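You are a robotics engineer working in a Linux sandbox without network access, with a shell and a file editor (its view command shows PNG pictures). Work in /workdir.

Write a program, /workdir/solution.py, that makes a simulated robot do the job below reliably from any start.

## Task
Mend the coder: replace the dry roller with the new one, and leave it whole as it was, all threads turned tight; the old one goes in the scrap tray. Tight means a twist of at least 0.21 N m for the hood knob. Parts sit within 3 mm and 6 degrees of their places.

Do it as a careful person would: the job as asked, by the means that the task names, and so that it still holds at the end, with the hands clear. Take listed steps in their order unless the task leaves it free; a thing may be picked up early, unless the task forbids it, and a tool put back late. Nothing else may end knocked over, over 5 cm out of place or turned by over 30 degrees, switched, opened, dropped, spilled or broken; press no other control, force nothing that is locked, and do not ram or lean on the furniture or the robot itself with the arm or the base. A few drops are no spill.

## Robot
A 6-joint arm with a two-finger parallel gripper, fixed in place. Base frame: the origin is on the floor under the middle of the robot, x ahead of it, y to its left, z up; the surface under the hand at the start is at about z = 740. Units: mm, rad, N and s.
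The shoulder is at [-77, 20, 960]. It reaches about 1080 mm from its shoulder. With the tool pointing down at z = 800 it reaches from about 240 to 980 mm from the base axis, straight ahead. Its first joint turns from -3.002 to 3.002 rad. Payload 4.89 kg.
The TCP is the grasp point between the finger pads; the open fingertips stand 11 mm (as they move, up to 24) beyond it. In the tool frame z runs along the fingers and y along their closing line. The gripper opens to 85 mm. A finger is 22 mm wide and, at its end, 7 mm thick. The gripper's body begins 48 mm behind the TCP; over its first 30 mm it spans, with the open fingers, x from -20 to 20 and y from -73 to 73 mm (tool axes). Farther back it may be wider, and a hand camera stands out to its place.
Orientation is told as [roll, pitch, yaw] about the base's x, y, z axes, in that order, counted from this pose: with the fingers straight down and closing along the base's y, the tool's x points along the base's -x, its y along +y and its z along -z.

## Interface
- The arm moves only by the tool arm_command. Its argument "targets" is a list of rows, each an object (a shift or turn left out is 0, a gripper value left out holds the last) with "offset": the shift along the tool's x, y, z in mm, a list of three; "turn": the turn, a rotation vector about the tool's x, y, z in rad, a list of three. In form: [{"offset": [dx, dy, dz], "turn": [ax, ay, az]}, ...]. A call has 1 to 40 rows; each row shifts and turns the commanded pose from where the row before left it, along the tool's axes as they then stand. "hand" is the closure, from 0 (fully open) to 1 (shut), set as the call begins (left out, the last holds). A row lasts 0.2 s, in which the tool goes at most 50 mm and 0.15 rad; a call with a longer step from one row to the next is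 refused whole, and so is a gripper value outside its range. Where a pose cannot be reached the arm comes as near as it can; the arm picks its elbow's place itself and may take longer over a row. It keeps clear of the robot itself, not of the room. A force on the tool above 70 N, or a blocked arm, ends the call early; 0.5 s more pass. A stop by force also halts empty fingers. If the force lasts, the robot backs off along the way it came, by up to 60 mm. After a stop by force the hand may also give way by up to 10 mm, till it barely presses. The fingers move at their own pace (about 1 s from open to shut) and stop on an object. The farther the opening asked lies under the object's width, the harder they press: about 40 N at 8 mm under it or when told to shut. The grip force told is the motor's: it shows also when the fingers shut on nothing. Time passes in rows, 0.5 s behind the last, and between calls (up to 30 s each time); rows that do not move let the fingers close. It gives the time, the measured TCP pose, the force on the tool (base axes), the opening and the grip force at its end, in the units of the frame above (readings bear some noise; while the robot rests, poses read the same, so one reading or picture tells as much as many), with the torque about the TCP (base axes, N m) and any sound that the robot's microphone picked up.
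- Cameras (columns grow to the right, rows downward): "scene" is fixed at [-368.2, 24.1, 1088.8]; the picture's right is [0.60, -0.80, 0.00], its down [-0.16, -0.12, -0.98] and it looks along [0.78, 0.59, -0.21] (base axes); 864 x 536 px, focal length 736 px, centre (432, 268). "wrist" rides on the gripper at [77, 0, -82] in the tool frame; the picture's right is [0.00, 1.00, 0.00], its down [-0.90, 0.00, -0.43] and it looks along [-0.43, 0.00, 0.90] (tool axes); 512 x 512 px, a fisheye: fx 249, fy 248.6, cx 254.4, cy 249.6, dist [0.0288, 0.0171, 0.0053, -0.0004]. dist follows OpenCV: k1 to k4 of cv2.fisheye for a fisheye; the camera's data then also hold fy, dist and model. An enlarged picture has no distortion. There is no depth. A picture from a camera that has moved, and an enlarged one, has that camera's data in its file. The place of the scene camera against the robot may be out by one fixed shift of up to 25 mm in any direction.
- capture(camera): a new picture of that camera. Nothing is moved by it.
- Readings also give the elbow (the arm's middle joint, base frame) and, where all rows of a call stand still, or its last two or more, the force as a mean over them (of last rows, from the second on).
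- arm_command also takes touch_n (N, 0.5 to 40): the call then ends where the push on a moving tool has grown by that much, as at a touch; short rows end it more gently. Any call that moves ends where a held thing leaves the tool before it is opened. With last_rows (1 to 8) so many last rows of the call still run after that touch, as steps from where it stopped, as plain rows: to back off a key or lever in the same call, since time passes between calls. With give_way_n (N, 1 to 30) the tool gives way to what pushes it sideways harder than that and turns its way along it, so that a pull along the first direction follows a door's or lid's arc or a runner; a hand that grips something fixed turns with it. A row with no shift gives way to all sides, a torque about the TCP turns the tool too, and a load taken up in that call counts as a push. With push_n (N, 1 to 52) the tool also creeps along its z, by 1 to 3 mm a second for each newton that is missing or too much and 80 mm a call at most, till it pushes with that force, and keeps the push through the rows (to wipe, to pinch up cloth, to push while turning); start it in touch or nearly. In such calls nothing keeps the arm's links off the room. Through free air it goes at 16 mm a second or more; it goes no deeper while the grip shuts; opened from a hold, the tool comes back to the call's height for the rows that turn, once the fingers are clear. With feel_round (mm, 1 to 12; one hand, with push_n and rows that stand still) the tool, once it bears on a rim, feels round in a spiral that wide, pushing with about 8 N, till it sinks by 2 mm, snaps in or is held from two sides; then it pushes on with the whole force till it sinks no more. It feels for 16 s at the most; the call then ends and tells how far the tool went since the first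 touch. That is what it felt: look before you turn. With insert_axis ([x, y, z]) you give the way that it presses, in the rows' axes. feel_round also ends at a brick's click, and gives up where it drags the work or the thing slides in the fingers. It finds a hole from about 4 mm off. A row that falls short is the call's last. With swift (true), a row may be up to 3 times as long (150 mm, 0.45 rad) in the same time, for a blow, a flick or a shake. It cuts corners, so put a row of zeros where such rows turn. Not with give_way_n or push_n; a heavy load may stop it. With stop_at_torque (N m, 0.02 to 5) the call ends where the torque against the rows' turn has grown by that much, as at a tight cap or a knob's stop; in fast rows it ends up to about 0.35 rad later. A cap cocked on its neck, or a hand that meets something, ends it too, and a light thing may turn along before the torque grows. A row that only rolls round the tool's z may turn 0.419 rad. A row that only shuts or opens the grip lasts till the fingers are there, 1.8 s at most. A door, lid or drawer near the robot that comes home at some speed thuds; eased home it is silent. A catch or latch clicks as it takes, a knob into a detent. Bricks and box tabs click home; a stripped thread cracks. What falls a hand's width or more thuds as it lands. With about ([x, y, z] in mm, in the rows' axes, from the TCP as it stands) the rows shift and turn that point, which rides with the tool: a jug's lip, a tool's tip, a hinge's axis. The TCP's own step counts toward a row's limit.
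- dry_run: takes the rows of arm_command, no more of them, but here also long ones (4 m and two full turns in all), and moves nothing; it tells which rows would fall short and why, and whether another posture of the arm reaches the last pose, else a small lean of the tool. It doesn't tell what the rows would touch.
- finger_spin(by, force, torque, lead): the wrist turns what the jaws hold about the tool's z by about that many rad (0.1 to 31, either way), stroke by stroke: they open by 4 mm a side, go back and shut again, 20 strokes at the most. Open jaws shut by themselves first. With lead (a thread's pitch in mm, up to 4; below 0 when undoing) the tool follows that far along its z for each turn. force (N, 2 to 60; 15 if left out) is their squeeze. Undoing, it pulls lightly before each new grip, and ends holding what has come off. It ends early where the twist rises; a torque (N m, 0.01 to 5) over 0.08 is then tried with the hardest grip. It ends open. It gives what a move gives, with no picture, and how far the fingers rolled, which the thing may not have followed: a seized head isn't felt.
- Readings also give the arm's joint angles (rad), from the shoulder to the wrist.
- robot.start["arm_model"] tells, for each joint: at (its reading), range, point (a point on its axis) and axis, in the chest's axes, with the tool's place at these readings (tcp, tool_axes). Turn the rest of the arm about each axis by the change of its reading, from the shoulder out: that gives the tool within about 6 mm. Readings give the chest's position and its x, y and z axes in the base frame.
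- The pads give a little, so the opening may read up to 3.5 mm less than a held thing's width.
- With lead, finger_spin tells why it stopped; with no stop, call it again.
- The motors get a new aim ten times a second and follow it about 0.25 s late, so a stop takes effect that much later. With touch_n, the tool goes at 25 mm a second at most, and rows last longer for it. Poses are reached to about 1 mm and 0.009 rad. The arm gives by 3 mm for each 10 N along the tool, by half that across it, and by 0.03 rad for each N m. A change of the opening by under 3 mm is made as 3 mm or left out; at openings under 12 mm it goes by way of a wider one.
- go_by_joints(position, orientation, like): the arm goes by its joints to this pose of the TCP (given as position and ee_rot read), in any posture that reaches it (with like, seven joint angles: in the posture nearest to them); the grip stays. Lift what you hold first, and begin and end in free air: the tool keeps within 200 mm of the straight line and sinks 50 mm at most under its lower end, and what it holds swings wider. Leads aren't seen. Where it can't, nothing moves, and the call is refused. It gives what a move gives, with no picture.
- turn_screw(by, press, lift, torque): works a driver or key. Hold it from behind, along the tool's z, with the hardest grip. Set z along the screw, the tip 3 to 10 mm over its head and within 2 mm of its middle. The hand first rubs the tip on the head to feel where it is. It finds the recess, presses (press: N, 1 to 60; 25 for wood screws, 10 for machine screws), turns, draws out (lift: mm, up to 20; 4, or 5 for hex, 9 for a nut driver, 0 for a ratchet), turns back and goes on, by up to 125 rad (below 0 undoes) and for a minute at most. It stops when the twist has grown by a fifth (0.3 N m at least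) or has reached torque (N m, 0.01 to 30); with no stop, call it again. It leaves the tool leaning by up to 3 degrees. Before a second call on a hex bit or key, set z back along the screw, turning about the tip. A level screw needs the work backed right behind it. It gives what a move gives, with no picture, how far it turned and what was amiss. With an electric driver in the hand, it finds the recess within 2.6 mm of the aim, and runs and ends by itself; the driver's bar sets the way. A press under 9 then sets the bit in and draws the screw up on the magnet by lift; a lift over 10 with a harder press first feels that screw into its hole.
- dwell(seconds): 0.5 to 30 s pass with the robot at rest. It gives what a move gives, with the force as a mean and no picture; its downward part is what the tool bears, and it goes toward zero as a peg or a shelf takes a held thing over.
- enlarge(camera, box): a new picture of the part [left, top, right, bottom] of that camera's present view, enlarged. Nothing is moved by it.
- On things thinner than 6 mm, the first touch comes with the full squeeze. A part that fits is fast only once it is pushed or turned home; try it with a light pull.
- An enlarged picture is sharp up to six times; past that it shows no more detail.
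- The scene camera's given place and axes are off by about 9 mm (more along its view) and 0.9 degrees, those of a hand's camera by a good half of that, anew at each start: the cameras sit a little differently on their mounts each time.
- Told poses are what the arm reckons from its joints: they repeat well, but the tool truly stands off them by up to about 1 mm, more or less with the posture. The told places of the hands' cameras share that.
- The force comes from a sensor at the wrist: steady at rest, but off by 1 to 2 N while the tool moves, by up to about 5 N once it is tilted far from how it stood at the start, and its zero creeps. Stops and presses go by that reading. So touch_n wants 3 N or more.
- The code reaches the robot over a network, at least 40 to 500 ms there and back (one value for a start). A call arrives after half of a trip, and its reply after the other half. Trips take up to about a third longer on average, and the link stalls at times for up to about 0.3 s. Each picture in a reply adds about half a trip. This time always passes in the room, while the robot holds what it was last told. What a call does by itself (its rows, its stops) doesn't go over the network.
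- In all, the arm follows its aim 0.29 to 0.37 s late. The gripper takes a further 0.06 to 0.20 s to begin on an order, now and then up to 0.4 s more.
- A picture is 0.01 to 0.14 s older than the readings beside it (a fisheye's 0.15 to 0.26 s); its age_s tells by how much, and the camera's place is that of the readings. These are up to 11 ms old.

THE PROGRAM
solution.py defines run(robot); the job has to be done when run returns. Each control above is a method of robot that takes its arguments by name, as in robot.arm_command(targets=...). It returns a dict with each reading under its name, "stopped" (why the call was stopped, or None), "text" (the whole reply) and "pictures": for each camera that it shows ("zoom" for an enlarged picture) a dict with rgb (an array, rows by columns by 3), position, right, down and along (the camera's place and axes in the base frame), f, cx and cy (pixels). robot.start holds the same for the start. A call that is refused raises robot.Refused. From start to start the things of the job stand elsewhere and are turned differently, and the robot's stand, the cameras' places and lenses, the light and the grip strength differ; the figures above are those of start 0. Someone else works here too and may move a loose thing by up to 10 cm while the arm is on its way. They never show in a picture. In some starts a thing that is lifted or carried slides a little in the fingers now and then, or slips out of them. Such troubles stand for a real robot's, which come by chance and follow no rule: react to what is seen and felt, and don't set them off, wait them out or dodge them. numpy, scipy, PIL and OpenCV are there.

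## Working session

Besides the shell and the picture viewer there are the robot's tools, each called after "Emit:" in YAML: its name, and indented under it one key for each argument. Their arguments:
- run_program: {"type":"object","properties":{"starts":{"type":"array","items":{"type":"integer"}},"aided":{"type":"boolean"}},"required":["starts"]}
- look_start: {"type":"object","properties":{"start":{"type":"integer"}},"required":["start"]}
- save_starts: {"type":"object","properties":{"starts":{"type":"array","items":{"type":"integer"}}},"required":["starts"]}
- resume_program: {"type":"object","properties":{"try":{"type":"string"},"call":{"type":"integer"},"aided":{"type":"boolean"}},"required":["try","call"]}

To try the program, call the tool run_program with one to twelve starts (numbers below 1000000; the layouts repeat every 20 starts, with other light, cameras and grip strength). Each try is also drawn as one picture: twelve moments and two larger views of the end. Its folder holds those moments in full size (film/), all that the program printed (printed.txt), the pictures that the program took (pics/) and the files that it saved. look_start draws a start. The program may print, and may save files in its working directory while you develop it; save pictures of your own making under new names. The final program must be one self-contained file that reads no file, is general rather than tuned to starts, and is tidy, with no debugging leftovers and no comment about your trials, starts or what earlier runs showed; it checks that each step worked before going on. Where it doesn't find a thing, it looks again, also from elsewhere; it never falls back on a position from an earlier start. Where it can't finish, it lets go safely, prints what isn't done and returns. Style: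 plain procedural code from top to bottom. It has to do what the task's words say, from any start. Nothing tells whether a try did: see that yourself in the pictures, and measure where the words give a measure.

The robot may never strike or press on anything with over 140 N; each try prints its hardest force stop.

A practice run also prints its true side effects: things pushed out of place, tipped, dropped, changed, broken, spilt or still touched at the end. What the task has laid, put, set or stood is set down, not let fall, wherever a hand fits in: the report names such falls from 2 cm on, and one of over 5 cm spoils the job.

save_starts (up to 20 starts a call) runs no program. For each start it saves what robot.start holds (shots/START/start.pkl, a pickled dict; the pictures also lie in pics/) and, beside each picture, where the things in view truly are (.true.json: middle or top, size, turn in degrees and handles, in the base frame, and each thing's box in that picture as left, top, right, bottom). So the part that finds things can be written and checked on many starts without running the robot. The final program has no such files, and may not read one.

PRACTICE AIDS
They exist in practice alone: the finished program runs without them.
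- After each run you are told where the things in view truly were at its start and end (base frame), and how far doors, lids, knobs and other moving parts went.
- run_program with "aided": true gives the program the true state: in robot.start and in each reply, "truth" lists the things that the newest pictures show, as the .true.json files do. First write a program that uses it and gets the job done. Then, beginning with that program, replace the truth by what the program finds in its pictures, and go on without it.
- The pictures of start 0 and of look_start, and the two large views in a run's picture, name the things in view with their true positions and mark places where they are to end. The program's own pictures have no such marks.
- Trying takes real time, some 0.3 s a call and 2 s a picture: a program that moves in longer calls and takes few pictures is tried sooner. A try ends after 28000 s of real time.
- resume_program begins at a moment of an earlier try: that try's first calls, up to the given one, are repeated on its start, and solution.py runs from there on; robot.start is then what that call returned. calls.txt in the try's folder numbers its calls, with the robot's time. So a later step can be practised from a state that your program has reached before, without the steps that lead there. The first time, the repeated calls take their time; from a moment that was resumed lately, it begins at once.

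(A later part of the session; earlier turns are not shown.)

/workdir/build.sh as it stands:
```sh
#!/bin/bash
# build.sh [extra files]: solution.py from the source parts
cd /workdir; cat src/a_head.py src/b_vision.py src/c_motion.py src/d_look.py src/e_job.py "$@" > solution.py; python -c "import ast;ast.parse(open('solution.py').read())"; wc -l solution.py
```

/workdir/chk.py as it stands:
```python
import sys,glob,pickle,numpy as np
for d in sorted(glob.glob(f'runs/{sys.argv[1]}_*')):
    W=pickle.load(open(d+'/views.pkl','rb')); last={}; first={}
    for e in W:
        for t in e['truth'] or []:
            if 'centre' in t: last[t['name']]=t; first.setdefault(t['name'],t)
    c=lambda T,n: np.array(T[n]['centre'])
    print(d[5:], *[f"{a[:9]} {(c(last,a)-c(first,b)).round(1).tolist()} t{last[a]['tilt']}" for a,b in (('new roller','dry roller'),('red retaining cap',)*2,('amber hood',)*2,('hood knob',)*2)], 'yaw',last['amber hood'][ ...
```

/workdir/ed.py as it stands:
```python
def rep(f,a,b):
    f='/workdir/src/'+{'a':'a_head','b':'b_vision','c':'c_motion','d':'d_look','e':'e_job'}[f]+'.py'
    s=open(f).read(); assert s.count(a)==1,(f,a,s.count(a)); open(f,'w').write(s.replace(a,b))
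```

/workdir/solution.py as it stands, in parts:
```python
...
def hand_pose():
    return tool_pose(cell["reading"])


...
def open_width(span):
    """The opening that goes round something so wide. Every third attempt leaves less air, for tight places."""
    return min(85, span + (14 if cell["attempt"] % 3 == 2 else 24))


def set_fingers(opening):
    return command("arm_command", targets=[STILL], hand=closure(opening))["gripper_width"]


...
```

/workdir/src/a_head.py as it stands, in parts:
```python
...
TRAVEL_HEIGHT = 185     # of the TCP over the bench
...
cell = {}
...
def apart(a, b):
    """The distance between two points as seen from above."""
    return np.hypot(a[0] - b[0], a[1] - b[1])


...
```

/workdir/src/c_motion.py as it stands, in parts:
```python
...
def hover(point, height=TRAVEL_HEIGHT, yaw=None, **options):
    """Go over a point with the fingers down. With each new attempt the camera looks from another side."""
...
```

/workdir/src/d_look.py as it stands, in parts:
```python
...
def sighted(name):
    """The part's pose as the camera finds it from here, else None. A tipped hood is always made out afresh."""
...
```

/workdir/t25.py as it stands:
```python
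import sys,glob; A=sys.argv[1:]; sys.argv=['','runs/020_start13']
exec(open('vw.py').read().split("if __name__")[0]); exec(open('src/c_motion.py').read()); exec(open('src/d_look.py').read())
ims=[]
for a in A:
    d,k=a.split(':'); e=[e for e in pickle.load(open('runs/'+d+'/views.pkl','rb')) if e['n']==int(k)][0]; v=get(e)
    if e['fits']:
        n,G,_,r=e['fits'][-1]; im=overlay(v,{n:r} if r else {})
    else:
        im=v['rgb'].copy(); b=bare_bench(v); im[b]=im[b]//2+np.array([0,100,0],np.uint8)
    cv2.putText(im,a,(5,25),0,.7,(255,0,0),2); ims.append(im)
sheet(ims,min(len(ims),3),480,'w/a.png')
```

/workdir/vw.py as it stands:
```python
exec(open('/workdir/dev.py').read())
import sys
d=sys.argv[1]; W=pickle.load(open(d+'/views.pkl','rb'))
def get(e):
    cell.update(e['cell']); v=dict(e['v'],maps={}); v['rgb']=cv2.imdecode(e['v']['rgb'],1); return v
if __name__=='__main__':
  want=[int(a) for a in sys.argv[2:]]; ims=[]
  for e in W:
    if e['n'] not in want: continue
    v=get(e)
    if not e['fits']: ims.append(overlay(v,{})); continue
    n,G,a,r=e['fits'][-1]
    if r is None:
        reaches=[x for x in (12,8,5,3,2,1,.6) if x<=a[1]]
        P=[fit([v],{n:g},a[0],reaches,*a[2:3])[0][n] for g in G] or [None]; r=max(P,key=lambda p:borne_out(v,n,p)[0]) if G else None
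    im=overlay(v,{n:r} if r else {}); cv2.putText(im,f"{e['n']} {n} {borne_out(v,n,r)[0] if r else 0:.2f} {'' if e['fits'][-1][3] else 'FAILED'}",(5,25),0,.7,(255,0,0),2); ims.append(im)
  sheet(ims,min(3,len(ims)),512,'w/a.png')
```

View /workdir/runs/034_start47/film.png

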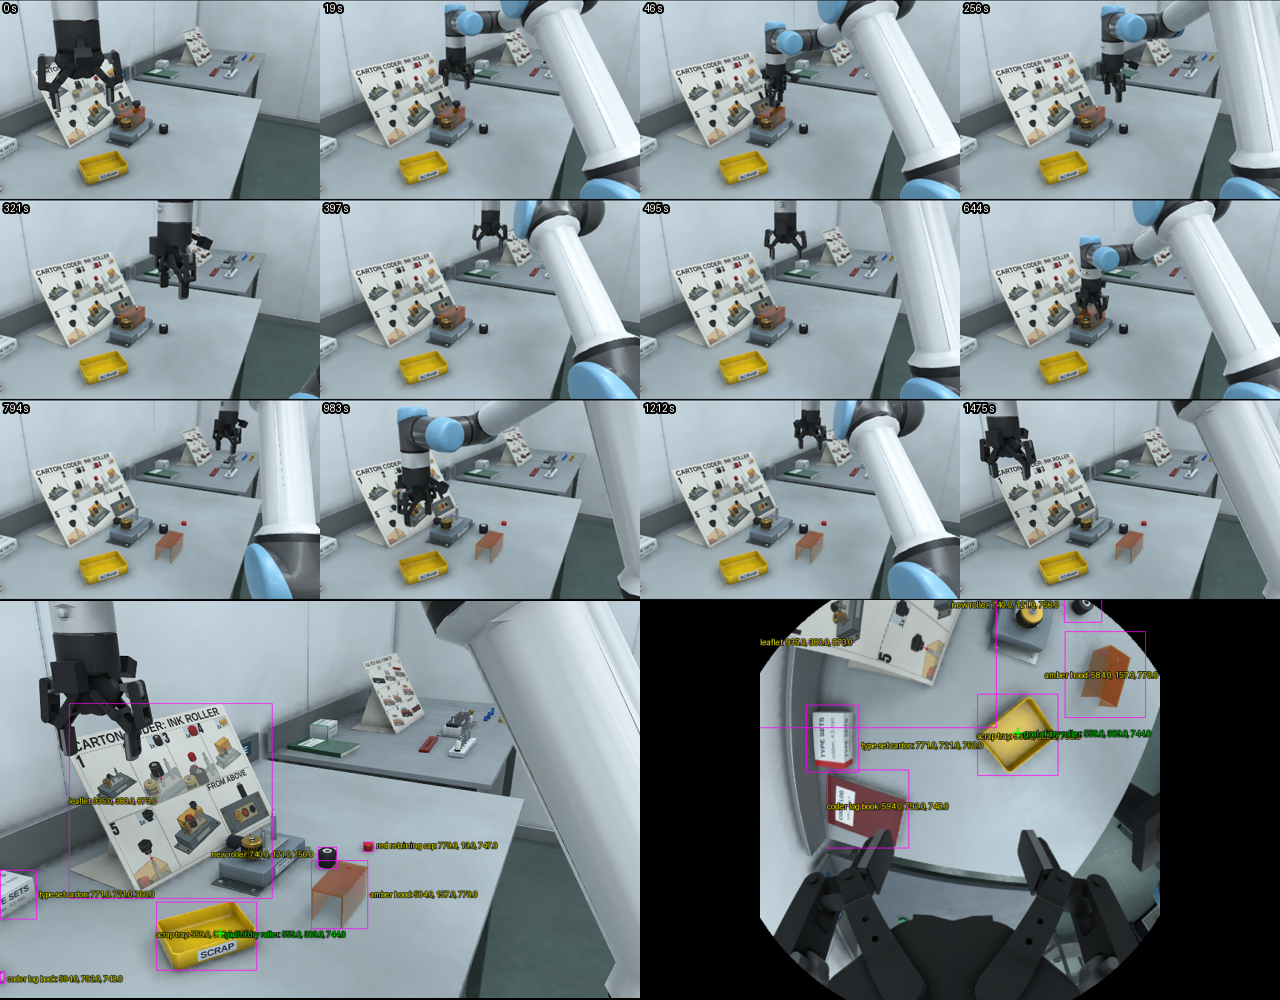

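```bash
cd /workdir; sed -n 425,455p runs/034_start47/log.txt | cut -c1-220
```

```text
      219 enlarge [199, 185, 304, 291] truth [('new rolle', [740.0, 121.0, 756.0], 134.0, 0), ('amber hoo', [781.0, 238.0, 806.0], -45.0, 0), ('hood knob', [127.0, -239.0, 12.0], 116.0, 180), ('scrap tra', [559.0, 389.0,
   fit 219 knob 4 from [814.9 275.8 824.2][-45.8  65.2  26.6] -> None  0.4s
   fit 219 knob 4 from [814.9 275.8 824.2][-45.8  65.2  26.6] -> None  0.2s
   fit 219 knob 4 from [814.9 275.8 824.2][-45.8  65.2  26.6] -> None  0.1s
      220 capture  truth [('new rolle', [740.0, 121.0, 756.0], 134.0, 0), ('amber hoo', [781.0, 238.0, 806.0], -45.0, 0), ('hood knob', [127.0, -239.0, 12.0], 116.0, 180), ('scrap tra', [559.0, 389.0, 755.0], -80.0, 0)]
   patches -> [[740.0, 121.0, 756.0], [907.0, 419.0, 756.0], [934.0, 285.0, 756.0], [1070.0, 272.0, 756.0], [921.0, 734.0, 756.0], [1000.0, 204.0, 756.0]]
      221 enlarge [357, 162, 440, 246] truth [('new rolle', [740.0, 121.0, 756.0], 134.0, 0), ('amber hoo', [781.0, 238.0, 806.0], -45.0, 0), ('hood knob', [127.0, -239.0, 12.0], 116.0, 180), ('scrap tra', [559.0, 389.0,
   fit 221 knob 16 from [747.4 126.4 751.6][0. 0. 0.] -> None  0.3s
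   fit 221 knob 40 from [782.6 155.1 830.4][-100.   90.   36.] -> None  0.8s
      223 arm_command {'hand': 0.0} t 531.5 [384.6, 236.4, 1050.1] [0.0, 0.002, 2.592] F [-1.13, -0.15, 0.36] T [-0.06, 0.0, 0.02] w 85.2 j7 -2.302 
      224 capture  truth [('new rolle', [740.0, 121.0, 756.0], 134.0, 0), ('amber hoo', [781.0, 238.0, 806.0], -45.0, 0), ('hood knob', [127.0, -239.0, 12.0], 116.0, 180), ('scrap tra', [559.0, 389.0, 755.0], -80.0, 0)]
   patches -> [[186.0, 584.0, 756.0], [750.0, 280.0, 756.0]]
      225 capture  truth [('new rolle', [740.0, 121.0, 756.0], 134.0, 0), ('amber hoo', [781.0, 238.0, 806.0], -45.0, 0), ('hood knob', [127.0, -239.0, 12.0], 116.0, 180), ('scrap tra', [559.0, 389.0, 755.0], -80.0, 0)]
   fit 225 knob 16 from [760.7 288.9 754.1][-20.  52.  36.] -> None  0.3s
      226 enlarge [130, 304, 210, 384] truth [('new rolle', [740.0, 121.0, 756.0], 134.0, 0), ('amber hoo', [781.0, 238.0, 806.0], -45.0, 0), ('hood knob', [127.0, -239.0, 12.0], 116.0, 180), ('scrap tra', [559.0, 389.0,
   fit 226 knob 16 from [214.9 588.7 754.4][-140.   90.   36.] -> None  0.3s
   fit 225 knob 40 from [760.7 288.9 754.1][-20.  52.  36.] -> [728.8 271.9 792.9][ 7.8 49.5 43.8] 0.67 0.8s
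      228 arm_command {} t 539.0 [727.8, 271.9, 924.3] [0.0, 0.0, 2.592] F [0.51, 0.16, 0.37] T [-0.01, -0.01, 0.01] w 85.2 j7 -2.391 
      229 enlarge [205, 178, 298, 270] truth [('new rolle', [740.0, 121.0, 756.0], 134.0, 0), ('amber hoo', [781.0, 238.0, 806.0], -45.0, 0), ('hood knob', [127.0, -239.0, 12.0], 116.0, 180), ('scrap tra', [559.0, 389.0,
   fit 229 knob 4 from [728.8 271.9 792.9][ 7.8 49.5 43.8] -> None  0.2s
   fit 229 knob 4 from [728.8 271.9 792.9][ 7.8 49.5 43.8] -> None  0.1s
   fit 229 knob 4 from [728.8 271.9 792.9][ 7.8 49.5 43.8] -> None  0.1s
      230 capture  truth [('new rolle', [740.0, 121.0, 756.0], 134.0, 0), ('amber hoo', [781.0, 238.0, 806.0], -45.0, 0), ('hood knob', [127.0, -239.0, 12.0], 116.0, 180), ('scrap tra', [559.0, 389.0, 755.0], -80.0, 0)]
   patches -> [[365.0, 62.0, 756.0], [741.0, 121.0, 756.0], [792.0, 525.0, 756.0], [860.0, 589.0, 756.0], [891.0, 398.0, 756.0], [910.0, 336.0, 756.0], [933.0, 275.0, 756.0], [949.0, 422.0, 756.0], [845.0, 271.0, 756.0]]
      231 enlarge [142, 70, 242, 171] truth [('new rolle', [740.0, 121.0, 756.0], 134.0, 0), ('amber hoo', [781.0, 238.0, 806.0], -45.0, 0), ('hood knob', [127.0, -239.0, 12.0], 116.0, 180), ('scrap tra', [559.0, 389.0, 
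   fit 231 knob 16 from [863.4 284.9 751.6][24.  0.  0.] -> None  0.3s
      232 enlarge [322, 89, 415, 182] truth [('new rolle', [740.0, 121.0, 756.0], 134.0, 0), ('amber hoo', [781.0, 238.0, 806.0], -45.0, 0), ('hood knob', [127.0, -239.0, 12.0], 116.0, 180), ('scrap tra', [559.0, 389.0, 
   fit 232 knob 16 from [743.2 125.1 754.4][80. 90. 36.] -> None  0.3s
      233 enlarge [415, 287, 495, 367] truth [('new rolle', [740.0, 121.0, 756.0], 134.0, 0), ('amber hoo', [781.0, 238.0, 806.0], -45.0, 0), ('hood knob', [127.0, -239.0, 12.0], 116.0, 180), ('scrap tra', [559.0, 389.0,
   fit 233 knob 16 from [340.4  58.5 754.4][-60.  90.  36.] -> [341.4  57.2 754.4][-67.9  90.   36. ] 0.81 0.3s
take_off hood
```

```bash
cd /workdir; python t25.py 034_start47:230 034_start47:233 034_start47:225
```

```text
(no output)
```

View /workdir/w/a.png

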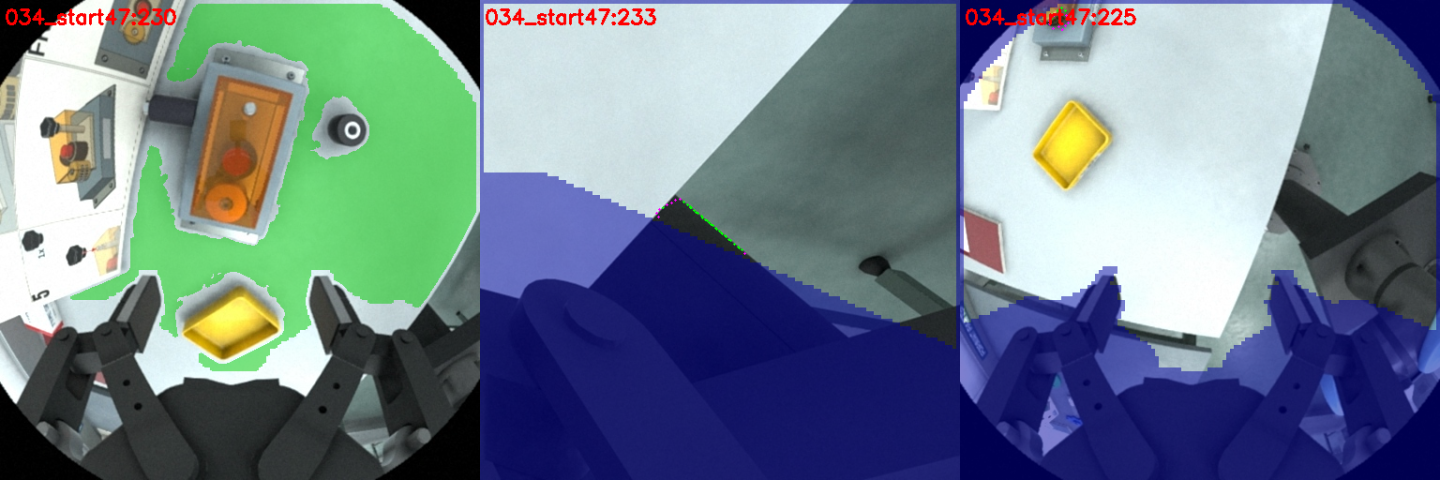

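```bash
cd /workdir; python - <<'E'
from ed import rep
rep('d','''        hover(point, height, **({} if cell["held"] else {"hand": 0.0}))
        pose = sighted(name)
        if pose and (height > TRAVEL_HEIGHT or apart(pose[0], point) > 20):
            cell["seen"][name] = pose
            hover(pose[0])
            pose = sighted(name)
''','''        for _ in range(3):
            hover(point, height, **({} if cell["held"] else {"hand": 0.0}))
            pose = sighted(name)
            if not pose or (height == TRAVEL_HEIGHT and apart(pose[0], point) < 20):
                break
            cell["seen"][name], point, height, pose = pose, pose[0], TRAVEL_HEIGHT, None
''')
rep('d','''"""Look for a part where it last was, then from above all round the coder. Ends over it."""''','''"""Look for a part where it last was, then all round the coder, till it is seen from right over it."""''')
E
sed -n '/^def locate/,/^def check_hold/p' src/d_look.py; ./build.sh harness.py
```

```text
def locate(name):
    """Look for a part where it last was, then all round the coder, till it is seen from right over it."""
    around = [(0, -60), (220, -60), (-220, -60), (-280, -280), (0, -280), (280, -280), (320, 60), (-320, 60)]
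    lookouts = [(placed(cell["coder"], [x, y, 0]), SURVEY_HEIGHT) for x, y in around]
    last = cell["seen"].get(name)
    if last:
        lookouts.insert(0, (last[0], TRAVEL_HEIGHT))
    for point, height in lookouts:
        for _ in range(3):
            hover(point, height, **({} if cell["held"] else {"hand": 0.0}))
            pose = sighted(name)
            if not pose or (height == TRAVEL_HEIGHT and apart(pose[0], point) < 20):
                break
            cell["seen"][name], point, height, pose = pose, pose[0], TRAVEL_HEIGHT, None
        if pose and name == "hood" and (cell["attempt"] or not last or apart(pose[0], last[0]) > 10):
            pose = hood_from_all_sides(pose)
        if pose:
            cell["seen"][name] = pose
            return pose
        cell["seen"].pop(name, None)
    raise RuntimeError(f"the {name} is nowhere to be seen")


def check_hold():
1328 solution.py
```

Emit:
run_program:
  starts: [40,41,42,43,44,45,46,47,48,49,50,51]
  aided: true

```text
start 40: the program ran to its end; ended at 788 s after 339 calls; force stops 0; side effects: none; picture: runs/035_start40/film.png
truly, at the start (base frame, mm): new roller middle [535.0, 526.0, 756.0], turned 106.0 degrees; amber hood middle [384.0, 620.0, 806.0], turned 0.0 degrees; red retaining cap middle [378.0, 620.0, 822.0], turned 0.0 degrees; hood knob middle [420.0, 620.0, 848.0], turned 0.0 degrees; dry roller middle [378.0, 620.0, 798.0], turned 0.0 degrees; scrap tray top [65.0, 576.0, 744.0], turned 38.0 degrees
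truly, at the end (base frame, mm): new roller middle [378.0, 619.0, 798.0], turned -44.0 degrees; amber hood middle [384.0, 620.0, 806.0], turned 0.0 degrees; red retaining cap middle [378.0, 620.0, 822.0], turned 100.0 degrees; hood knob middle [420.0, 620.0, 848.0], turned 11.0 degrees; dry roller middle [67.0, 575.0, 760.0], turned 129.0 degrees; scrap tray top [65.0, 576.0, 744.0], turned 38.0 degrees; leaflet middle [410.0, 856.0, 873.0], turned 2.0 degrees; scrap tray middle [65.0, 576.0, 755.0], turned 38.0 degrees
Trying again: the cap needs a new grip.
Trying again: the knob does not lie as it did.
The coder is mended.

start 41: the program ran to its end; ended at 769 s after 278 calls; force stops 0; side effects: none; picture: runs/035_start41/film.png
truly, at the start (base frame, mm): new roller middle [591.0, 331.0, 756.0], turned 138.0 degrees; amber hood middle [675.0, 344.0, 806.0], turned -45.0 degrees; hood knob middle [700.0, 318.0, 848.0], turned -45.0 degrees; dry roller middle [670.0, 348.0, 798.0], turned -45.0 degrees; scrap tray top [450.0, 385.0, 744.0], turned -21.0 degrees
truly, at the end (base frame, mm): new roller middle [670.0, 348.0, 798.0], turned 48.0 degrees; amber hood middle [675.0, 344.0, 806.0], turned -45.0 degrees; hood knob middle [700.0, 318.0, 848.0], turned -40.0 degrees; dry roller middle [450.0, 383.0, 760.0], turned 69.0 degrees; scrap tray top [450.0, 385.0, 744.0], turned -21.0 degrees; leaflet middle [865.0, 470.0, 873.0], turned -51.0 degrees; scrap tray middle [450.0, 385.0, 755.0], turned -21.0 degrees
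The coder is mended.

start 42: the program ran to its end; ended at 789 s after 280 calls; force stops 0; side effects: none; picture: runs/035_start42/film.png
truly, at the start (base frame, mm): new roller middle [564.0, -297.0, 756.0], turned -174.0 degrees; amber hood middle [720.0, -284.0, 806.0], turned -90.0 degrees; hood knob middle [720.0, -320.0, 848.0], turned -90.0 degrees; scrap tray top [797.0, 8.0, 744.0], turned -112.0 degrees
truly, at the end (base frame, mm): amber hood middle [720.0, -284.0, 806.0], turned -90.0 degrees; hood knob middle [720.0, -320.0, 848.0], turned -18.0 degrees; dry roller middle [795.0, 8.0, 760.0], turned -22.0 degrees; scrap tray top [797.0, 8.0, 744.0], turned -112.0 degrees; leaflet middle [952.0, -348.0, 873.0], turned -107.0 degrees; scrap tray middle [797.0, 8.0, 755.0], turned -112.0 degrees
The coder is mended.

start 43: the program ran to its end; ended at 779 s after 283 calls; force stops 0; side effects: none; picture: runs/035_start43/film.png
truly, at the start (base frame, mm): new roller middle [576.0, -417.0, 756.0], turned 55.0 degrees; amber hood middle [670.0, -334.0, 806.0], turned -90.0 degrees; hood knob middle [670.0, -370.0, 848.0], turned -90.0 degrees; dry roller middle [670.0, -328.0, 798.0], turned -90.0 degrees; scrap tray top [515.0, -85.0, 744.0], turned -78.0 degrees; scrap tray middle [515.0, -85.0, 755.0], turned -78.0 degrees
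truly, at the end (base frame, mm): new roller middle [670.0, -328.0, 798.0], turned -35.0 degrees; amber hood middle [670.0, -334.0, 806.0], turned -90.0 degrees; hood knob middle [670.0, -370.0, 848.0], turned -52.0 degrees; dry roller middle [514.0, -86.0, 760.0], turned 12.0 degrees; scrap tray top [515.0, -85.0, 744.0], turned -78.0 degrees; leaflet middle [911.0, -330.0, 873.0], turned -87.0 degrees; scrap tray middle [515.0, -85.0, 755.0], turned -78.0 degrees
The coder is mended.

start 44: the program ran to its end; ended at 730 s after 295 calls; force stops 0; side effects: none; picture: runs/035_start44/film.png
truly, at the start (base frame, mm): new roller middle [506.0, 512.0, 756.0], turned -119.0 degrees; amber hood middle [484.0, 620.0, 806.0], turned 0.0 degrees; hood knob middle [520.0, 620.0, 848.0], turned 0.0 degrees; scrap tray top [214.0, 710.0, 744.0], turned 20.0 degrees
truly, at the end (base frame, mm): amber hood middle [484.0, 620.0, 806.0], turned 0.0 degrees; hood knob middle [520.0, 620.0, 848.0], turned 31.0 degrees; dry roller middle [214.0, 710.0, 760.0], turned 111.0 degrees; scrap tray top [214.0, 710.0, 744.0], turned 20.0 degrees; leaflet middle [551.0, 844.0, 873.0], turned 1.0 degrees; scrap tray middle [214.0, 710.0, 755.0], turned 20.0 degrees
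The coder is mended.

start 45: the program ran to its end; ended at 760 s after 288 calls; force stops 0; side effects: none; picture: runs/035_start45/film.png
truly, at the start (base frame, mm): new roller middle [350.0, 403.0, 756.0], turned -111.0 degrees; amber hood middle [334.0, 620.0, 806.0], turned 0.0 degrees; hood knob middle [370.0, 620.0, 848.0], turned 0.0 degrees; scrap tray top [58.0, 589.0, 744.0], turned -18.0 degrees
truly, at the end (base frame, mm): amber hood middle [334.0, 620.0, 806.0], turned 0.0 degrees; hood knob middle [370.0, 620.0, 848.0], turned 76.0 degrees; dry roller middle [58.0, 587.0, 760.0], turned 72.0 degrees; scrap tray top [58.0, 589.0, 744.0], turned -18.0 degrees; leaflet middle [374.0, 860.0, 873.0], turned 5.0 degrees; scrap tray middle [58.0, 589.0, 755.0], turned -18.0 degrees
The coder is mended.

start 46: the program ran to its end; ended at 744 s after 280 calls; force stops 0; side effects: none; picture: runs/035_start46/film.png
truly, at the start (base frame, mm): new roller middle [732.0, 143.0, 756.0], turned -15.0 degrees; amber hood middle [710.0, 308.0, 806.0], turned -45.0 degrees; hood knob middle [735.0, 283.0, 848.0], turned -45.0 degrees; scrap tray top [594.0, 521.0, 744.0], turned -46.0 degrees; scrap tray middle [594.0, 521.0, 755.0], turned -46.0 degrees
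truly, at the end (base frame, mm): amber hood middle [710.0, 308.0, 806.0], turned -45.0 degrees; hood knob middle [735.0, 283.0, 848.0], turned -5.0 degrees; dry roller middle [593.0, 520.0, 760.0], turned 44.0 degrees; scrap tray top [594.0, 521.0, 744.0], turned -46.0 degrees; leaflet middle [915.0, 487.0, 873.0], turned -40.0 degrees; scrap tray middle [594.0, 521.0, 755.0], turned -46.0 degrees
The coder is mended.

start 47: the program ran to its end; ended at 811 s after 284 calls; force stops 0; side effects: none; picture: runs/035_start47/film.png
truly, at the start (base frame, mm): new roller middle [740.0, 121.0, 756.0], turned 134.0 degrees; amber hood middle [781.0, 238.0, 806.0], turned -45.0 degrees; hood knob middle [806.0, 212.0, 848.0], turned -45.0 degrees; scrap tray top [559.0, 389.0, 744.0], turned -80.0 degrees; scrap tray middle [559.0, 389.0, 755.0], turned -80.0 degrees
truly, at the end (base frame, mm): amber hood middle [781.0, 238.0, 806.0], turned -45.0 degrees; hood knob middle [806.0, 212.0, 848.0], turned -5.0 degrees; dry roller middle [558.0, 389.0, 760.0], turned 10.0 degrees; scrap tray top [559.0, 389.0, 744.0], turned -80.0 degrees; leaflet middle [935.0, 380.0, 873.0], turned -51.0 degrees; scrap tray middle [559.0, 389.0, 755.0], turned -80.0 degrees
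The coder is mended.

start 48: the program ran to its end; ended at 830 s after 280 calls; force stops 0; side effects: none; picture: runs/035_start48/film.png
truly, at the start (base frame, mm): new roller middle [520.0, 580.0, 756.0], turned -174.0 degrees; amber hood middle [384.0, 720.0, 806.0], turned 0.0 degrees; hood knob middle [420.0, 720.0, 848.0], turned 0.0 degrees; scrap tray top [163.0, 553.0, 744.0], turned 8.0 degrees; scrap tray middle [163.0, 553.0, 755.0], turned 8.0 degrees
truly, at the end (base frame, mm): amber hood middle [384.0, 720.0, 806.0], turned 0.0 degrees; hood knob middle [420.0, 720.0, 848.0], turned 43.0 degrees; dry roller middle [163.0, 552.0, 760.0], turned 98.0 degrees; scrap tray top [163.0, 553.0, 744.0], turned 8.0 degrees; leaflet middle [400.0, 946.0, 873.0], turned 16.0 degrees; scrap tray middle [163.0, 553.0, 755.0], turned 8.0 degrees
The coder is mended.

start 49: the program ran to its end; ended at 755 s after 281 calls; force stops 0; side effects: none; picture: runs/035_start49/film.png
truly, at the start (base frame, mm): new roller middle [688.0, -481.0, 756.0], turned 0.0 degrees; amber hood middle [720.0, -284.0, 806.0], turned -90.0 degrees; hood knob middle [720.0, -320.0, 848.0], turned -90.0 degrees; scrap tray top [681.0, -17.0, 744.0], turned -66.0 degrees
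truly, at the end (base frame, mm): amber hood middle [720.0, -284.0, 806.0], turned -90.0 degrees; hood knob middle [720.0, -320.0, 848.0], turned -8.0 degrees; dry roller middle [679.0, -18.0, 760.0], turned 23.0 degrees; scrap tray top [681.0, -17.0, 744.0], turned -66.0 degrees; leaflet middle [946.0, -254.0, 873.0], turned -74.0 degrees; scrap tray middle [681.0, -17.0, 755.0], turned -66.0 degrees
The coder is mended.

start 50: the program ran to its end; ended at 780 s after 318 calls; force stops 0; side effects: none; picture: runs/035_start50/film.png
truly, at the start (base frame, mm): new roller middle [765.0, -112.0, 756.0], turned -52.0 degrees; amber hood middle [670.0, 166.0, 806.0], turned -90.0 degrees; hood knob middle [670.0, 130.0, 848.0], turned -90.0 degrees; dry roller middle [670.0, 172.0, 798.0], turned -90.0 degrees; scrap tray top [679.0, 477.0, 744.0], turned -67.0 degrees
truly, at the end (base frame, mm): new roller middle [670.0, 172.0, 798.0], turned -75.0 degrees; amber hood middle [670.0, 166.0, 806.0], turned -90.0 degrees; hood knob middle [670.0, 130.0, 848.0], turned 17.0 degrees; dry roller middle [677.0, 476.0, 760.0], turned 23.0 degrees; scrap tray top [679.0, 477.0, 744.0], turned -67.0 degrees; leaflet middle [911.0, 207.0, 873.0], turned -99.0 degrees; scrap tray middle [679.0, 477.0, 755.0], turned -67.0 degrees
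Trying again: the arm stopped short (None).
The coder is mended.

start 51: the program ran to its end; ended at 768 s after 284 calls; force stops 0; side effects: none; picture: runs/035_start51/film.png
truly, at the start (base frame, mm): new roller middle [551.0, 101.0, 756.0], turned -109.0 degrees; amber hood middle [710.0, 238.0, 806.0], turned -45.0 degrees; hood knob middle [735.0, 212.0, 848.0], turned -45.0 degrees; dry roller middle [706.0, 242.0, 798.0], turned -45.0 degrees; scrap tray top [477.0, 264.0, 744.0], turned -85.0 degrees; scrap tray middle [477.0, 264.0, 755.0], turned -85.0 degrees
truly, at the end (base frame, mm): new roller middle [706.0, 242.0, 798.0], turned 70.0 degrees; amber hood middle [710.0, 238.0, 806.0], turned -45.0 degrees; hood knob middle [735.0, 212.0, 848.0], turned 112.0 degrees; dry roller middle [477.0, 264.0, 760.0], turned 5.0 degrees; scrap tray top [477.0, 264.0, 744.0], turned -85.0 degrees; leaflet middle [920.0, 333.0, 873.0], turned -51.0 degrees; scrap tray middle [477.0, 264.0, 755.0], turned -85.0 degrees
The coder is mended.
```

```bash
cd /workdir; python chk.py 035; grep -n -B8 -A6 "stopped short" runs/035_start50/log.txt | cut -c1-330 | head -40; cat runs/035_start50/printed.txt; grep -ih "crack\|thud" runs/035_*/log.txt | cut -c1-300 | head
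```

```text
035_start40 new rolle [0.0, -1.0, 0.0] t0 red retai [0.0, 0.0, 0.0] t0 amber hoo [0.0, 0.0, 0.0] t0 hood knob [0.0, 0.0, 0.0] t0 yaw 0.0
035_start41 new rolle [0.0, 0.0, 0.0] t0 red retai [0.0, 0.0, 0.0] t0 amber hoo [0.0, 0.0, 0.0] t0 hood knob [0.0, 0.0, 0.0] t0 yaw 0.0
035_start42 new rolle [0.0, 0.0, 0.0] t0 red retai [0.0, 0.0, 0.0] t0 amber hoo [0.0, 0.0, 0.0] t0 hood knob [0.0, 0.0, 0.0] t0 yaw 0.0
035_start43 new rolle [0.0, 0.0, 0.0] t0 red retai [0.0, 0.0, 0.0] t0 amber hoo [0.0, 0.0, 0.0] t0 hood knob [0.0, 0.0, 0.0] t0 yaw 0.0
035_start44 new rolle [0.0, 0.0, 0.0] t0 red retai [0.0, 0.0, 0.0] t0 amber hoo [0.0, 0.0, 0.0] t0 hood knob [0.0, 0.0, 0.0] t0 yaw 0.0
035_start45 new rolle [0.0, 0.0, 0.0] t0 red retai [0.0, 0.0, 1.0] t0 amber hoo [0.0, 0.0, 0.0] t0 hood knob [0.0, 0.0, 0.0] t0 yaw 0.0
035_start46 new rolle [0.0, 0.0, 0.0] t0 red retai [0.0, 0.0, 0.0] t0 amber hoo [0.0, 0.0, 0.0] t0 hood knob [0.0, 0.0, 0.0] t0 yaw 0.0
035_start47 new rolle [1.0, 0.0, 0.0] t0 red retai [0.0, 0.0, 0.0] t0 amber hoo [0.0, 0.0, 0.0] t0 hood knob [0.0, 0.0, 0.0] t0 yaw 0.0
035_start48 new rolle [0.0, 0.0, 0.0] t0 red retai [0.0, 0.0, 0.0] t0 amber hoo [0.0, 0.0, 0.0] t0 hood knob [0.0, 0.0, 0.0] t0 yaw 0.0
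035_start49 new rolle [0.0, 0.0, 0.0] t0 red retai [0.0, 0.0, 0.0] t0 amber hoo [0.0, 0.0, 0.0] t0 hood knob [0.0, 0.0, 0.0] t0 yaw 0.0
035_start50 new rolle [0.0, 0.0, 0.0] t0 red retai [0.0, 0.0, 0.0] t0 amber hoo [0.0, 0.0, 0.0] t0 hood knob [0.0, 0.0, 0.0] t0 yaw 0.0
035_start51 new rolle [0.0, 0.0, 0.0] t0 red retai [0.0, 0.0, 0.0] t0 amber hoo [0.0, 0.0, 0.0] t0 hood knob [0.0, 0.0, 0.0] t0 yaw 0.0
341-   fit 231 hood 1 from [670.2 165.7 886.1][ 94.5   1.6 175.8] -> [670.2 165.3 885.8][ 94.    1.7 176.2] 0.79 0.0s
342-   hold True [-1.6  0.6 11. ] lean 1.5
343-   seating_pose -> [[669.99 166.81 817.07],[-1.57,0.03]]
344-      232 arm_command {} t 483.6 [670.5, 167.0, 897.2] [-0.005, 0.025, -1.567] F [-0.14, -0.16, -0.61] T [0.07, 0.03, 0.0] w 56.1 j7 1.611 
345-      233 arm_command {'touch_n': 5} t 487.6 [669.7, 166.4, 823.3] [0.002, 0.021, -1.567] F [0.6, -1.1, -0.6] T [0.04, 0.09, 0.0] w 56.1 j7 1.613 ['stopped in row 9: TOUCH']
346-      234 arm_command {'push_n': 12, 'feel_round': 5} t 505.5 [670.4, 166.6, 817.6] [-0.004, 0.007, -1.527] F [-0.93, -1.27, 6.87] T [-0.08, 0.14, -1.79] w 56.7 j7 1.578 ['the tool went since the first touch: [0.0, 0.5, -0.6]']
347-      235 arm_command {'hand': 0.06} t 506.8 [672.5, 165.5, 814.4] [-0.004, 0.007, -1.466] F [-2.14, 0.98, 2.46] T [0.06, 0.0, 0.0] w 80.4 j7 1.515 
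348-      237 arm_command {} t 508.5 [672.0, 165.4, 921.6] [-0.004, 0.007, -1.466] F [-0.85, -0.2, 0.08] T [0.08, -0.09, -0.01] w 80.4 j7 1.515 
349:!! put_on the arm stopped short (None)
350-put_on hood
351-locate hood
352-      239 arm_command {'hand': 0.0} t 513.1 [671.3, 165.0, 925.4] [0.001, -0.002, 0.902] F [-0.06, -0.04, -0.27] T [0.06, 0.0, -0.01] w 85.3 j7 -0.853 
353-      240 enlarge [152, 125, 356, 329] truth [('new rolle', [670.0, 172.0, 798.0], -75.0, 0), ('amber hoo', [671.0, 165.0, 806.0], -90.0, 0), ('hood knob', [524.0, 161.0, 752.0], 44.0, 0), ('dry rolle', [677.0, 476.0, 760.0], 23.0, 0), ('scrap tra', [679.0, 477.0, 755.0], -67.0, 0)]
354-   fit 240 hood 1 from [671.  165.1 806.6][  80.2    1.1 -167.7] -> [671.3 165.3 806.6][  77.4    1.1 -167.5] 0.82 0.0s
355-      242 arm_command {} t 517.5 [657.8, 212.9, 925.1] [0.002, 0.002, -1.302] F [0.19, -0.19, -0.18] T [0.11, 0.06, 0.0] w 85.3 j7 1.429 
Trying again: the arm stopped short (None).
The coder is mended.
```

```bash
cd /workdir; python - <<'E'
from ed import rep
rep('e','''            cell["held"] = None
            set_fingers(open_width(cell["span"]))
            return
''','''            cell["held"] = None
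            set_fingers(open_width(cell["span"]))
            cell["aim"] = hand_pose()
            return
''')
E
./build.sh; awk 'length>120{print FILENAME": "FNR}' solution.py; grep -n "truth\|open(\|pickle\|import " solution.py; python -m pyflakes solution.py 2>&1 | head; md5sum solution.py
```

```text
1266 solution.py
14:import itertools
16:import cv2
17:import numpy as np
18:from scipy.spatial.transform import Rotation
python3.13: No module named pyflakes
8a66e71fab2fa569a9922c9b0e6c2969  solution.py
```

Emit:
run_program:
  starts: [100,101,102,103,104,105,106,107,108,109,110,111]

```text
start 100: the program ran to its end; ended at 805 s after 295 calls; force stops 0; side effects: none; picture: runs/036_start100/film.png
truly, at the start (base frame, mm): new roller middle [535.0, 526.0, 756.0], turned 106.0 degrees; amber hood middle [384.0, 620.0, 806.0], turned 0.0 degrees; hood knob middle [420.0, 620.0, 848.0], turned 0.0 degrees; dry roller middle [378.0, 620.0, 798.0], turned 0.0 degrees; scrap tray top [65.0, 576.0, 744.0], turned 38.0 degrees; scrap tray middle [65.0, 576.0, 755.0], turned 38.0 degrees
truly, at the end (base frame, mm): new roller middle [378.0, 620.0, 798.0], turned -45.0 degrees; amber hood middle [384.0, 620.0, 806.0], turned 0.0 degrees; hood knob middle [420.0, 620.0, 848.0], turned 36.0 degrees; dry roller middle [67.0, 576.0, 760.0], turned 128.0 degrees; scrap tray top [65.0, 576.0, 744.0], turned 38.0 degrees; leaflet middle [410.0, 856.0, 873.0], turned 2.0 degrees; scrap tray middle [65.0, 576.0, 755.0], turned 38.0 degrees
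The coder is mended.

start 101: the program ran to its end; ended at 766 s after 283 calls; force stops 0; side effects: none; picture: runs/036_start101/film.png
truly, at the start (base frame, mm): new roller middle [591.0, 330.0, 756.0], turned 138.0 degrees; amber hood middle [675.0, 344.0, 806.0], turned -45.0 degrees; red retaining cap middle [670.0, 348.0, 822.0], turned -45.0 degrees; hood knob middle [700.0, 318.0, 848.0], turned -45.0 degrees; dry roller middle [670.0, 348.0, 798.0], turned -45.0 degrees; scrap tray top [450.0, 385.0, 744.0], turned -21.0 degrees; scrap tray middle [450.0, 385.0, 755.0], turned -21.0 degrees
truly, at the end (base frame, mm): new roller middle [670.0, 348.0, 798.0], turned 48.0 degrees; amber hood middle [675.0, 343.0, 806.0], turned -45.0 degrees; red retaining cap middle [670.0, 348.0, 822.0], turned 150.0 degrees; hood knob middle [700.0, 318.0, 848.0], turned -27.0 degrees; dry roller middle [449.0, 383.0, 760.0], turned 68.0 degrees; scrap tray top [450.0, 385.0, 744.0], turned -21.0 degrees; leaflet middle [865.0, 470.0, 873.0], turned -51.0 degrees; scrap tray middle [450.0, 385.0, 755.0], turned -21.0 degrees
The coder is mended.

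start 102: the program ran to its end; ended at 840 s after 284 calls; force stops 0; side effects: none; picture: runs/036_start102/film.png
truly, at the start (base frame, mm): new roller middle [564.0, -297.0, 756.0], turned -174.0 degrees; amber hood middle [720.0, -284.0, 806.0], turned -90.0 degrees; hood knob middle [720.0, -320.0, 848.0], turned -90.0 degrees; scrap tray top [797.0, 8.0, 744.0], turned -112.0 degrees
truly, at the end (base frame, mm): amber hood middle [720.0, -284.0, 806.0], turned -90.0 degrees; hood knob middle [720.0, -320.0, 848.0], turned 13.0 degrees; dry roller middle [795.0, 8.0, 760.0], turned -22.0 degrees; scrap tray top [797.0, 8.0, 744.0], turned -112.0 degrees; leaflet middle [952.0, -348.0, 873.0], turned -107.0 degrees; scrap tray middle [797.0, 8.0, 755.0], turned -112.0 degrees
Trying again: the cap slipped out of the fingers.
The coder is mended.

start 103: the program ran to its end; ended at 744 s after 282 calls; force stops 0; side effects: none; picture: runs/036_start103/film.png
truly, at the start (base frame, mm): new roller middle [576.0, -417.0, 756.0], turned 55.0 degrees; amber hood middle [670.0, -334.0, 806.0], turned -90.0 degrees; hood knob middle [670.0, -370.0, 848.0], turned -90.0 degrees; scrap tray top [515.0, -85.0, 744.0], turned -78.0 degrees; scrap tray middle [515.0, -85.0, 755.0], turned -78.0 degrees; leaflet middle [911.0, -330.0, 873.0], turned -87.0 degrees
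truly, at the end (base frame, mm): amber hood middle [670.0, -334.0, 806.0], turned -90.0 degrees; hood knob middle [670.0, -370.0, 848.0], turned -54.0 degrees; dry roller middle [513.0, -86.0, 760.0], turned 13.0 degrees; scrap tray top [515.0, -85.0, 744.0], turned -78.0 degrees; leaflet middle [911.0, -330.0, 873.0], turned -87.0 degrees; scrap tray middle [515.0, -85.0, 755.0], turned -78.0 degrees
The coder is mended.

start 104: the program ran to its end; ended at 788 s after 312 calls; force stops 0; side effects: none; picture: runs/036_start104/film.png
truly, at the start (base frame, mm): new roller middle [506.0, 512.0, 756.0], turned -119.0 degrees; amber hood middle [484.0, 620.0, 806.0], turned 0.0 degrees; hood knob middle [520.0, 620.0, 848.0], turned 0.0 degrees; scrap tray top [214.0, 710.0, 744.0], turned 20.0 degrees; scrap tray middle [214.0, 710.0, 755.0], turned 20.0 degrees
truly, at the end (base frame, mm): amber hood middle [485.0, 620.0, 806.0], turned 0.0 degrees; hood knob middle [520.0, 620.0, 848.0], turned 51.0 degrees; dry roller middle [213.0, 711.0, 760.0], turned 109.0 degrees; scrap tray top [214.0, 710.0, 744.0], turned 20.0 degrees; leaflet middle [551.0, 844.0, 873.0], turned 1.0 degrees; scrap tray middle [214.0, 710.0, 755.0], turned 20.0 degrees
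Trying again: the cap does not lie as it did.
The coder is mended.

start 105: the program ran to its end; ended at 772 s after 290 calls; force stops 0; side effects: none; picture: runs/036_start105/film.png
truly, at the start (base frame, mm): new roller middle [349.0, 403.0, 756.0], turned -111.0 degrees; amber hood middle [334.0, 620.0, 806.0], turned 0.0 degrees; hood knob middle [370.0, 620.0, 848.0], turned 0.0 degrees
truly, at the end (base frame, mm): amber hood middle [334.0, 620.0, 806.0], turned 0.0 degrees; hood knob middle [370.0, 620.0, 848.0], turned 67.0 degrees; dry roller middle [57.0, 587.0, 760.0], turned 72.0 degrees; scrap tray top [58.0, 589.0, 744.0], turned -18.0 degrees; leaflet middle [374.0, 861.0, 873.0], turned 5.0 degrees; scrap tray middle [58.0, 589.0, 755.0], turned -18.0 degrees
The coder is mended.

start 106: the program ran to its end; ended at 813 s after 301 calls; force stops 0; side effects: none; picture: runs/036_start106/film.png
truly, at the start (base frame, mm): new roller middle [732.0, 143.0, 756.0], turned -15.0 degrees; amber hood middle [710.0, 308.0, 806.0], turned -45.0 degrees; hood knob middle [735.0, 283.0, 848.0], turned -45.0 degrees; scrap tray top [594.0, 521.0, 744.0], turned -46.0 degrees; scrap tray middle [594.0, 521.0, 755.0], turned -46.0 degrees
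truly, at the end (base frame, mm): amber hood middle [710.0, 308.0, 806.0], turned -45.0 degrees; hood knob middle [735.0, 283.0, 848.0], turned 34.0 degrees; dry roller middle [592.0, 519.0, 760.0], turned 45.0 degrees; scrap tray top [594.0, 521.0, 744.0], turned -46.0 degrees; leaflet middle [915.0, 487.0, 873.0], turned -40.0 degrees; scrap tray middle [594.0, 521.0, 755.0], turned -46.0 degrees
Trying again: the cap does not lie as it did.
The coder is mended.

start 107: the program ran to its end; ended at 735 s after 281 calls; force stops 0; side effects: none; picture: runs/036_start107/film.png
truly, at the start (base frame, mm): new roller middle [740.0, 121.0, 756.0], turned 134.0 degrees; amber hood middle [781.0, 238.0, 806.0], turned -45.0 degrees; hood knob middle [806.0, 212.0, 848.0], turned -45.0 degrees; dry roller middle [776.0, 242.0, 798.0], turned -45.0 degrees; scrap tray top [559.0, 389.0, 744.0], turned -80.0 degrees
truly, at the end (base frame, mm): new roller middle [777.0, 242.0, 798.0], turned 44.0 degrees; amber hood middle [781.0, 238.0, 806.0], turned -45.0 degrees; hood knob middle [806.0, 212.0, 848.0], turned -5.0 degrees; dry roller middle [558.0, 389.0, 760.0], turned 10.0 degrees; scrap tray top [559.0, 389.0, 744.0], turned -80.0 degrees; leaflet middle [935.0, 380.0, 873.0], turned -51.0 degrees; scrap tray middle [559.0, 389.0, 755.0], turned -80.0 degrees
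The coder is mended.

start 108: the program ran to its end; ended at 863 s after 331 calls; force stops 0; side effects: none; picture: runs/036_start108/film.png
truly, at the start (base frame, mm): new roller middle [520.0, 580.0, 756.0], turned -174.0 degrees; amber hood middle [384.0, 720.0, 806.0], turned 0.0 degrees; hood knob middle [420.0, 720.0, 848.0], turned 0.0 degrees; scrap tray top [163.0, 553.0, 744.0], turned 8.0 degrees; scrap tray middle [163.0, 553.0, 755.0], turned 8.0 degrees
truly, at the end (base frame, mm): amber hood middle [384.0, 720.0, 806.0], turned 0.0 degrees; hood knob middle [420.0, 720.0, 848.0], turned 14.0 degrees; dry roller middle [164.0, 551.0, 760.0], turned 99.0 degrees; scrap tray top [163.0, 553.0, 744.0], turned 8.0 degrees; leaflet middle [400.0, 946.0, 873.0], turned 16.0 degrees; scrap tray middle [163.0, 553.0, 755.0], turned 8.0 degrees
Trying again: the new roller slipped out of the fingers.
Trying again: the hood slipped out of the fingers.
The coder is mended.

start 109: the program ran to its end; ended at 795 s after 281 calls; force stops 0; side effects: none; picture: runs/036_start109/film.png
truly, at the start (base frame, mm): new roller middle [688.0, -481.0, 756.0], turned 0.0 degrees; amber hood middle [720.0, -284.0, 806.0], turned -90.0 degrees; hood knob middle [720.0, -320.0, 848.0], turned -90.0 degrees; scrap tray top [681.0, -17.0, 744.0], turned -66.0 degrees; scrap tray middle [681.0, -17.0, 755.0], turned -66.0 degrees
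truly, at the end (base frame, mm): amber hood middle [720.0, -284.0, 806.0], turned -90.0 degrees; hood knob middle [720.0, -320.0, 848.0], turned -65.0 degrees; dry roller middle [679.0, -18.0, 760.0], turned 24.0 degrees; scrap tray top [681.0, -17.0, 744.0], turned -66.0 degrees; leaflet middle [946.0, -254.0, 873.0], turned -74.0 degrees; scrap tray middle [681.0, -17.0, 755.0], turned -66.0 degrees
The coder is mended.

start 110: the program ran to its end; ended at 922 s after 347 calls; force stops 0; side effects: none; picture: runs/036_start110/film.png
truly, at the start (base frame, mm): new roller middle [765.0, -112.0, 756.0], turned -52.0 degrees; amber hood middle [670.0, 166.0, 806.0], turned -90.0 degrees; hood knob middle [670.0, 130.0, 848.0], turned -90.0 degrees; scrap tray top [679.0, 477.0, 744.0], turned -67.0 degrees
truly, at the end (base frame, mm): amber hood middle [671.0, 166.0, 806.0], turned -90.0 degrees; hood knob middle [670.0, 130.0, 848.0], turned 7.0 degrees; dry roller middle [678.0, 476.0, 760.0], turned 29.0 degrees; scrap tray top [679.0, 477.0, 744.0], turned -67.0 degrees; leaflet middle [911.0, 207.0, 873.0], turned -99.0 degrees; scrap tray middle [679.0, 477.0, 755.0], turned -67.0 degrees
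Trying again: the dry roller slipped out of the fingers.
Trying again: the hood slipped out of the fingers.
The coder is mended.

start 111: the program ran to its end; ended at 792 s after 284 calls; force stops 0; side effects: none; picture: runs/036_start111/film.png
truly, at the start (base frame, mm): new roller middle [551.0, 101.0, 756.0], turned -109.0 degrees; amber hood middle [710.0, 238.0, 806.0], turned -45.0 degrees; hood knob middle [735.0, 212.0, 848.0], turned -45.0 degrees; scrap tray top [477.0, 264.0, 744.0], turned -85.0 degrees; scrap tray middle [477.0, 264.0, 755.0], turned -85.0 degrees
truly, at the end (base frame, mm): amber hood middle [710.0, 238.0, 806.0], turned -45.0 degrees; hood knob middle [735.0, 212.0, 848.0], turned 99.0 degrees; dry roller middle [477.0, 264.0, 760.0], turned 6.0 degrees; scrap tray top [477.0, 264.0, 744.0], turned -85.0 degrees; leaflet middle [920.0, 333.0, 873.0], turned -51.0 degrees; scrap tray middle [477.0, 264.0, 755.0], turned -85.0 degrees
The coder is mended.
```

```bash
cd /workdir; ls runs/036_start110 runs/036_start110/film; ls runs/036_start110/pics | tail -8; grep -n "finger_spin" runs/036_start110/calls.txt | cut -c1-300; tail -5 runs/036_start110/calls.txt | cut -c1-300; grep -h "finger_spin" runs/035_start4[0-2]/log.txt | grep torque | cut -c1-520
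```

```text
runs/036_start110:
calls.txt
film
film.png
pics
printed.txt
solution.py

runs/036_start110/film:
00_0s.png
01_11s.png
02_29s.png
03_178s.png
04_271s.png
05_321s.png
06_378s.png
07_448s.png
08_529s.png
09_656s.png
10_802s.png
11_922s.png
352_zoom.json
352_zoom.png
355_zoom.json
355_zoom.png
357_zoom.json
357_zoom.png
374_zoom.json
374_zoom.png
32:32 113.6 s finger_spin
34:34 177.9 s finger_spin
36:36 240.6 s finger_spin
333:333 801.7 s finger_spin
335:335 867.6 s finger_spin
337:337 906.3 s finger_spin
343 914.0 s arm_command
344 917.0 s arm_command
345 917.4 s dry_run
346 919.0 s arm_command
347 921.4 s arm_command
      325 finger_spin {'by': 25, 'force': 20, 'lead': 1.25, 'torque': 0.35} t 673.3 [419.6, 620.1, 870.0] [-0.007, 0.005, -1.747] F [-0.14, 0.29, -0.02] T [-0.05, -0.06, 0.0] w 48.0 j7 2.602 ['fingers rolled: 19.024', 'strokes: 7']
      327 finger_spin {'by': 25, 'force': 20, 'lead': 1.25, 'torque': 0.35} t 739.5 [419.8, 620.4, 866.7] [-0.005, 0.005, -1.74] F [-0.49, 0.31, -0.51] T [-0.04, -0.03, 0.01] w 48.0 j7 2.595 ['fingers rolled: 15.708', 'strokes: 6']
      329 finger_spin {'by': 25, 'force': 20, 'lead': 1.25, 'torque': 0.35} t 776.5 [419.4, 620.3, 865.7] [0.0, 0.004, 0.988] F [-0.54, 0.49, -0.05] T [-0.12, -0.07, 0.0] w 47.6 j7 -0.131 ['fingers rolled: 3.159', 'strokes: 4', 'stopped: the twist at the wrist rose to the torque asked for']
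      264 finger_spin {'by': 25, 'force': 20, 'lead': 1.25, 'torque': 0.35} t 648.7 [699.5, 318.4, 871.3] [0.01, -0.011, -2.341] F [-0.68, -0.63, -0.43] T [0.09, -0.07, 0.01] w 47.6 j7 2.62 ['fingers rolled: 18.85', 'strokes: 7']
      266 finger_spin {'by': 25, 'force': 20, 'lead': 1.25, 'torque': 0.35} t 716.8 [699.7, 318.4, 866.6] [0.0, -0.009, -2.337] F [-0.72, -0.79, -0.6] T [0.13, -0.12, -0.01] w 47.6 j7 2.613 ['fingers rolled: 15.708', 'strokes: 6']
      268 finger_spin {'by': 25, 'force': 20, 'lead': 1.25, 'torque': 0.35} t 755.4 [700.2, 318.2, 865.2] [0.0, -0.007, 0.086] F [-0.54, -0.68, -0.19] T [0.09, -0.11, 0.01] w 47.6 j7 0.188 ['fingers rolled: 3.56', 'strokes: 4', 'stopped: the twist at the wrist rose to the torque asked for']
      266 finger_spin {'by': 25, 'force': 20, 'lead': 1.25, 'torque': 0.35} t 670.6 [720.0, -319.6, 871.0] [0.003, 0.009, 2.977] F [0.35, -0.29, 0.11] T [0.02, 0.1, 0.02] w 48.1 j7 2.672 ['fingers rolled: 19.024', 'strokes: 7']
      268 finger_spin {'by': 25, 'force': 20, 'lead': 1.25, 'torque': 0.35} t 737.1 [720.3, -319.8, 867.6] [-0.007, -0.012, 2.971] F [-0.28, -0.65, 0.05] T [0.07, 0.0, 0.04] w 47.5 j7 2.677 ['fingers rolled: 15.708', 'strokes: 6']
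      270 finger_spin {'by': 25, 'force': 20, 'lead': 1.25, 'torque': 0.35} t 774.6 [720.0, -319.3, 866.6] [-0.009, -0.007, -0.548] F [0.05, -0.22, -0.38] T [-0.06, -0.02, 0.02] w 47.5 j7 -0.084 ['fingers rolled: 3.159', 'strokes: 4', 'stopped: the twist at the wrist rose to the torque asked for']
```

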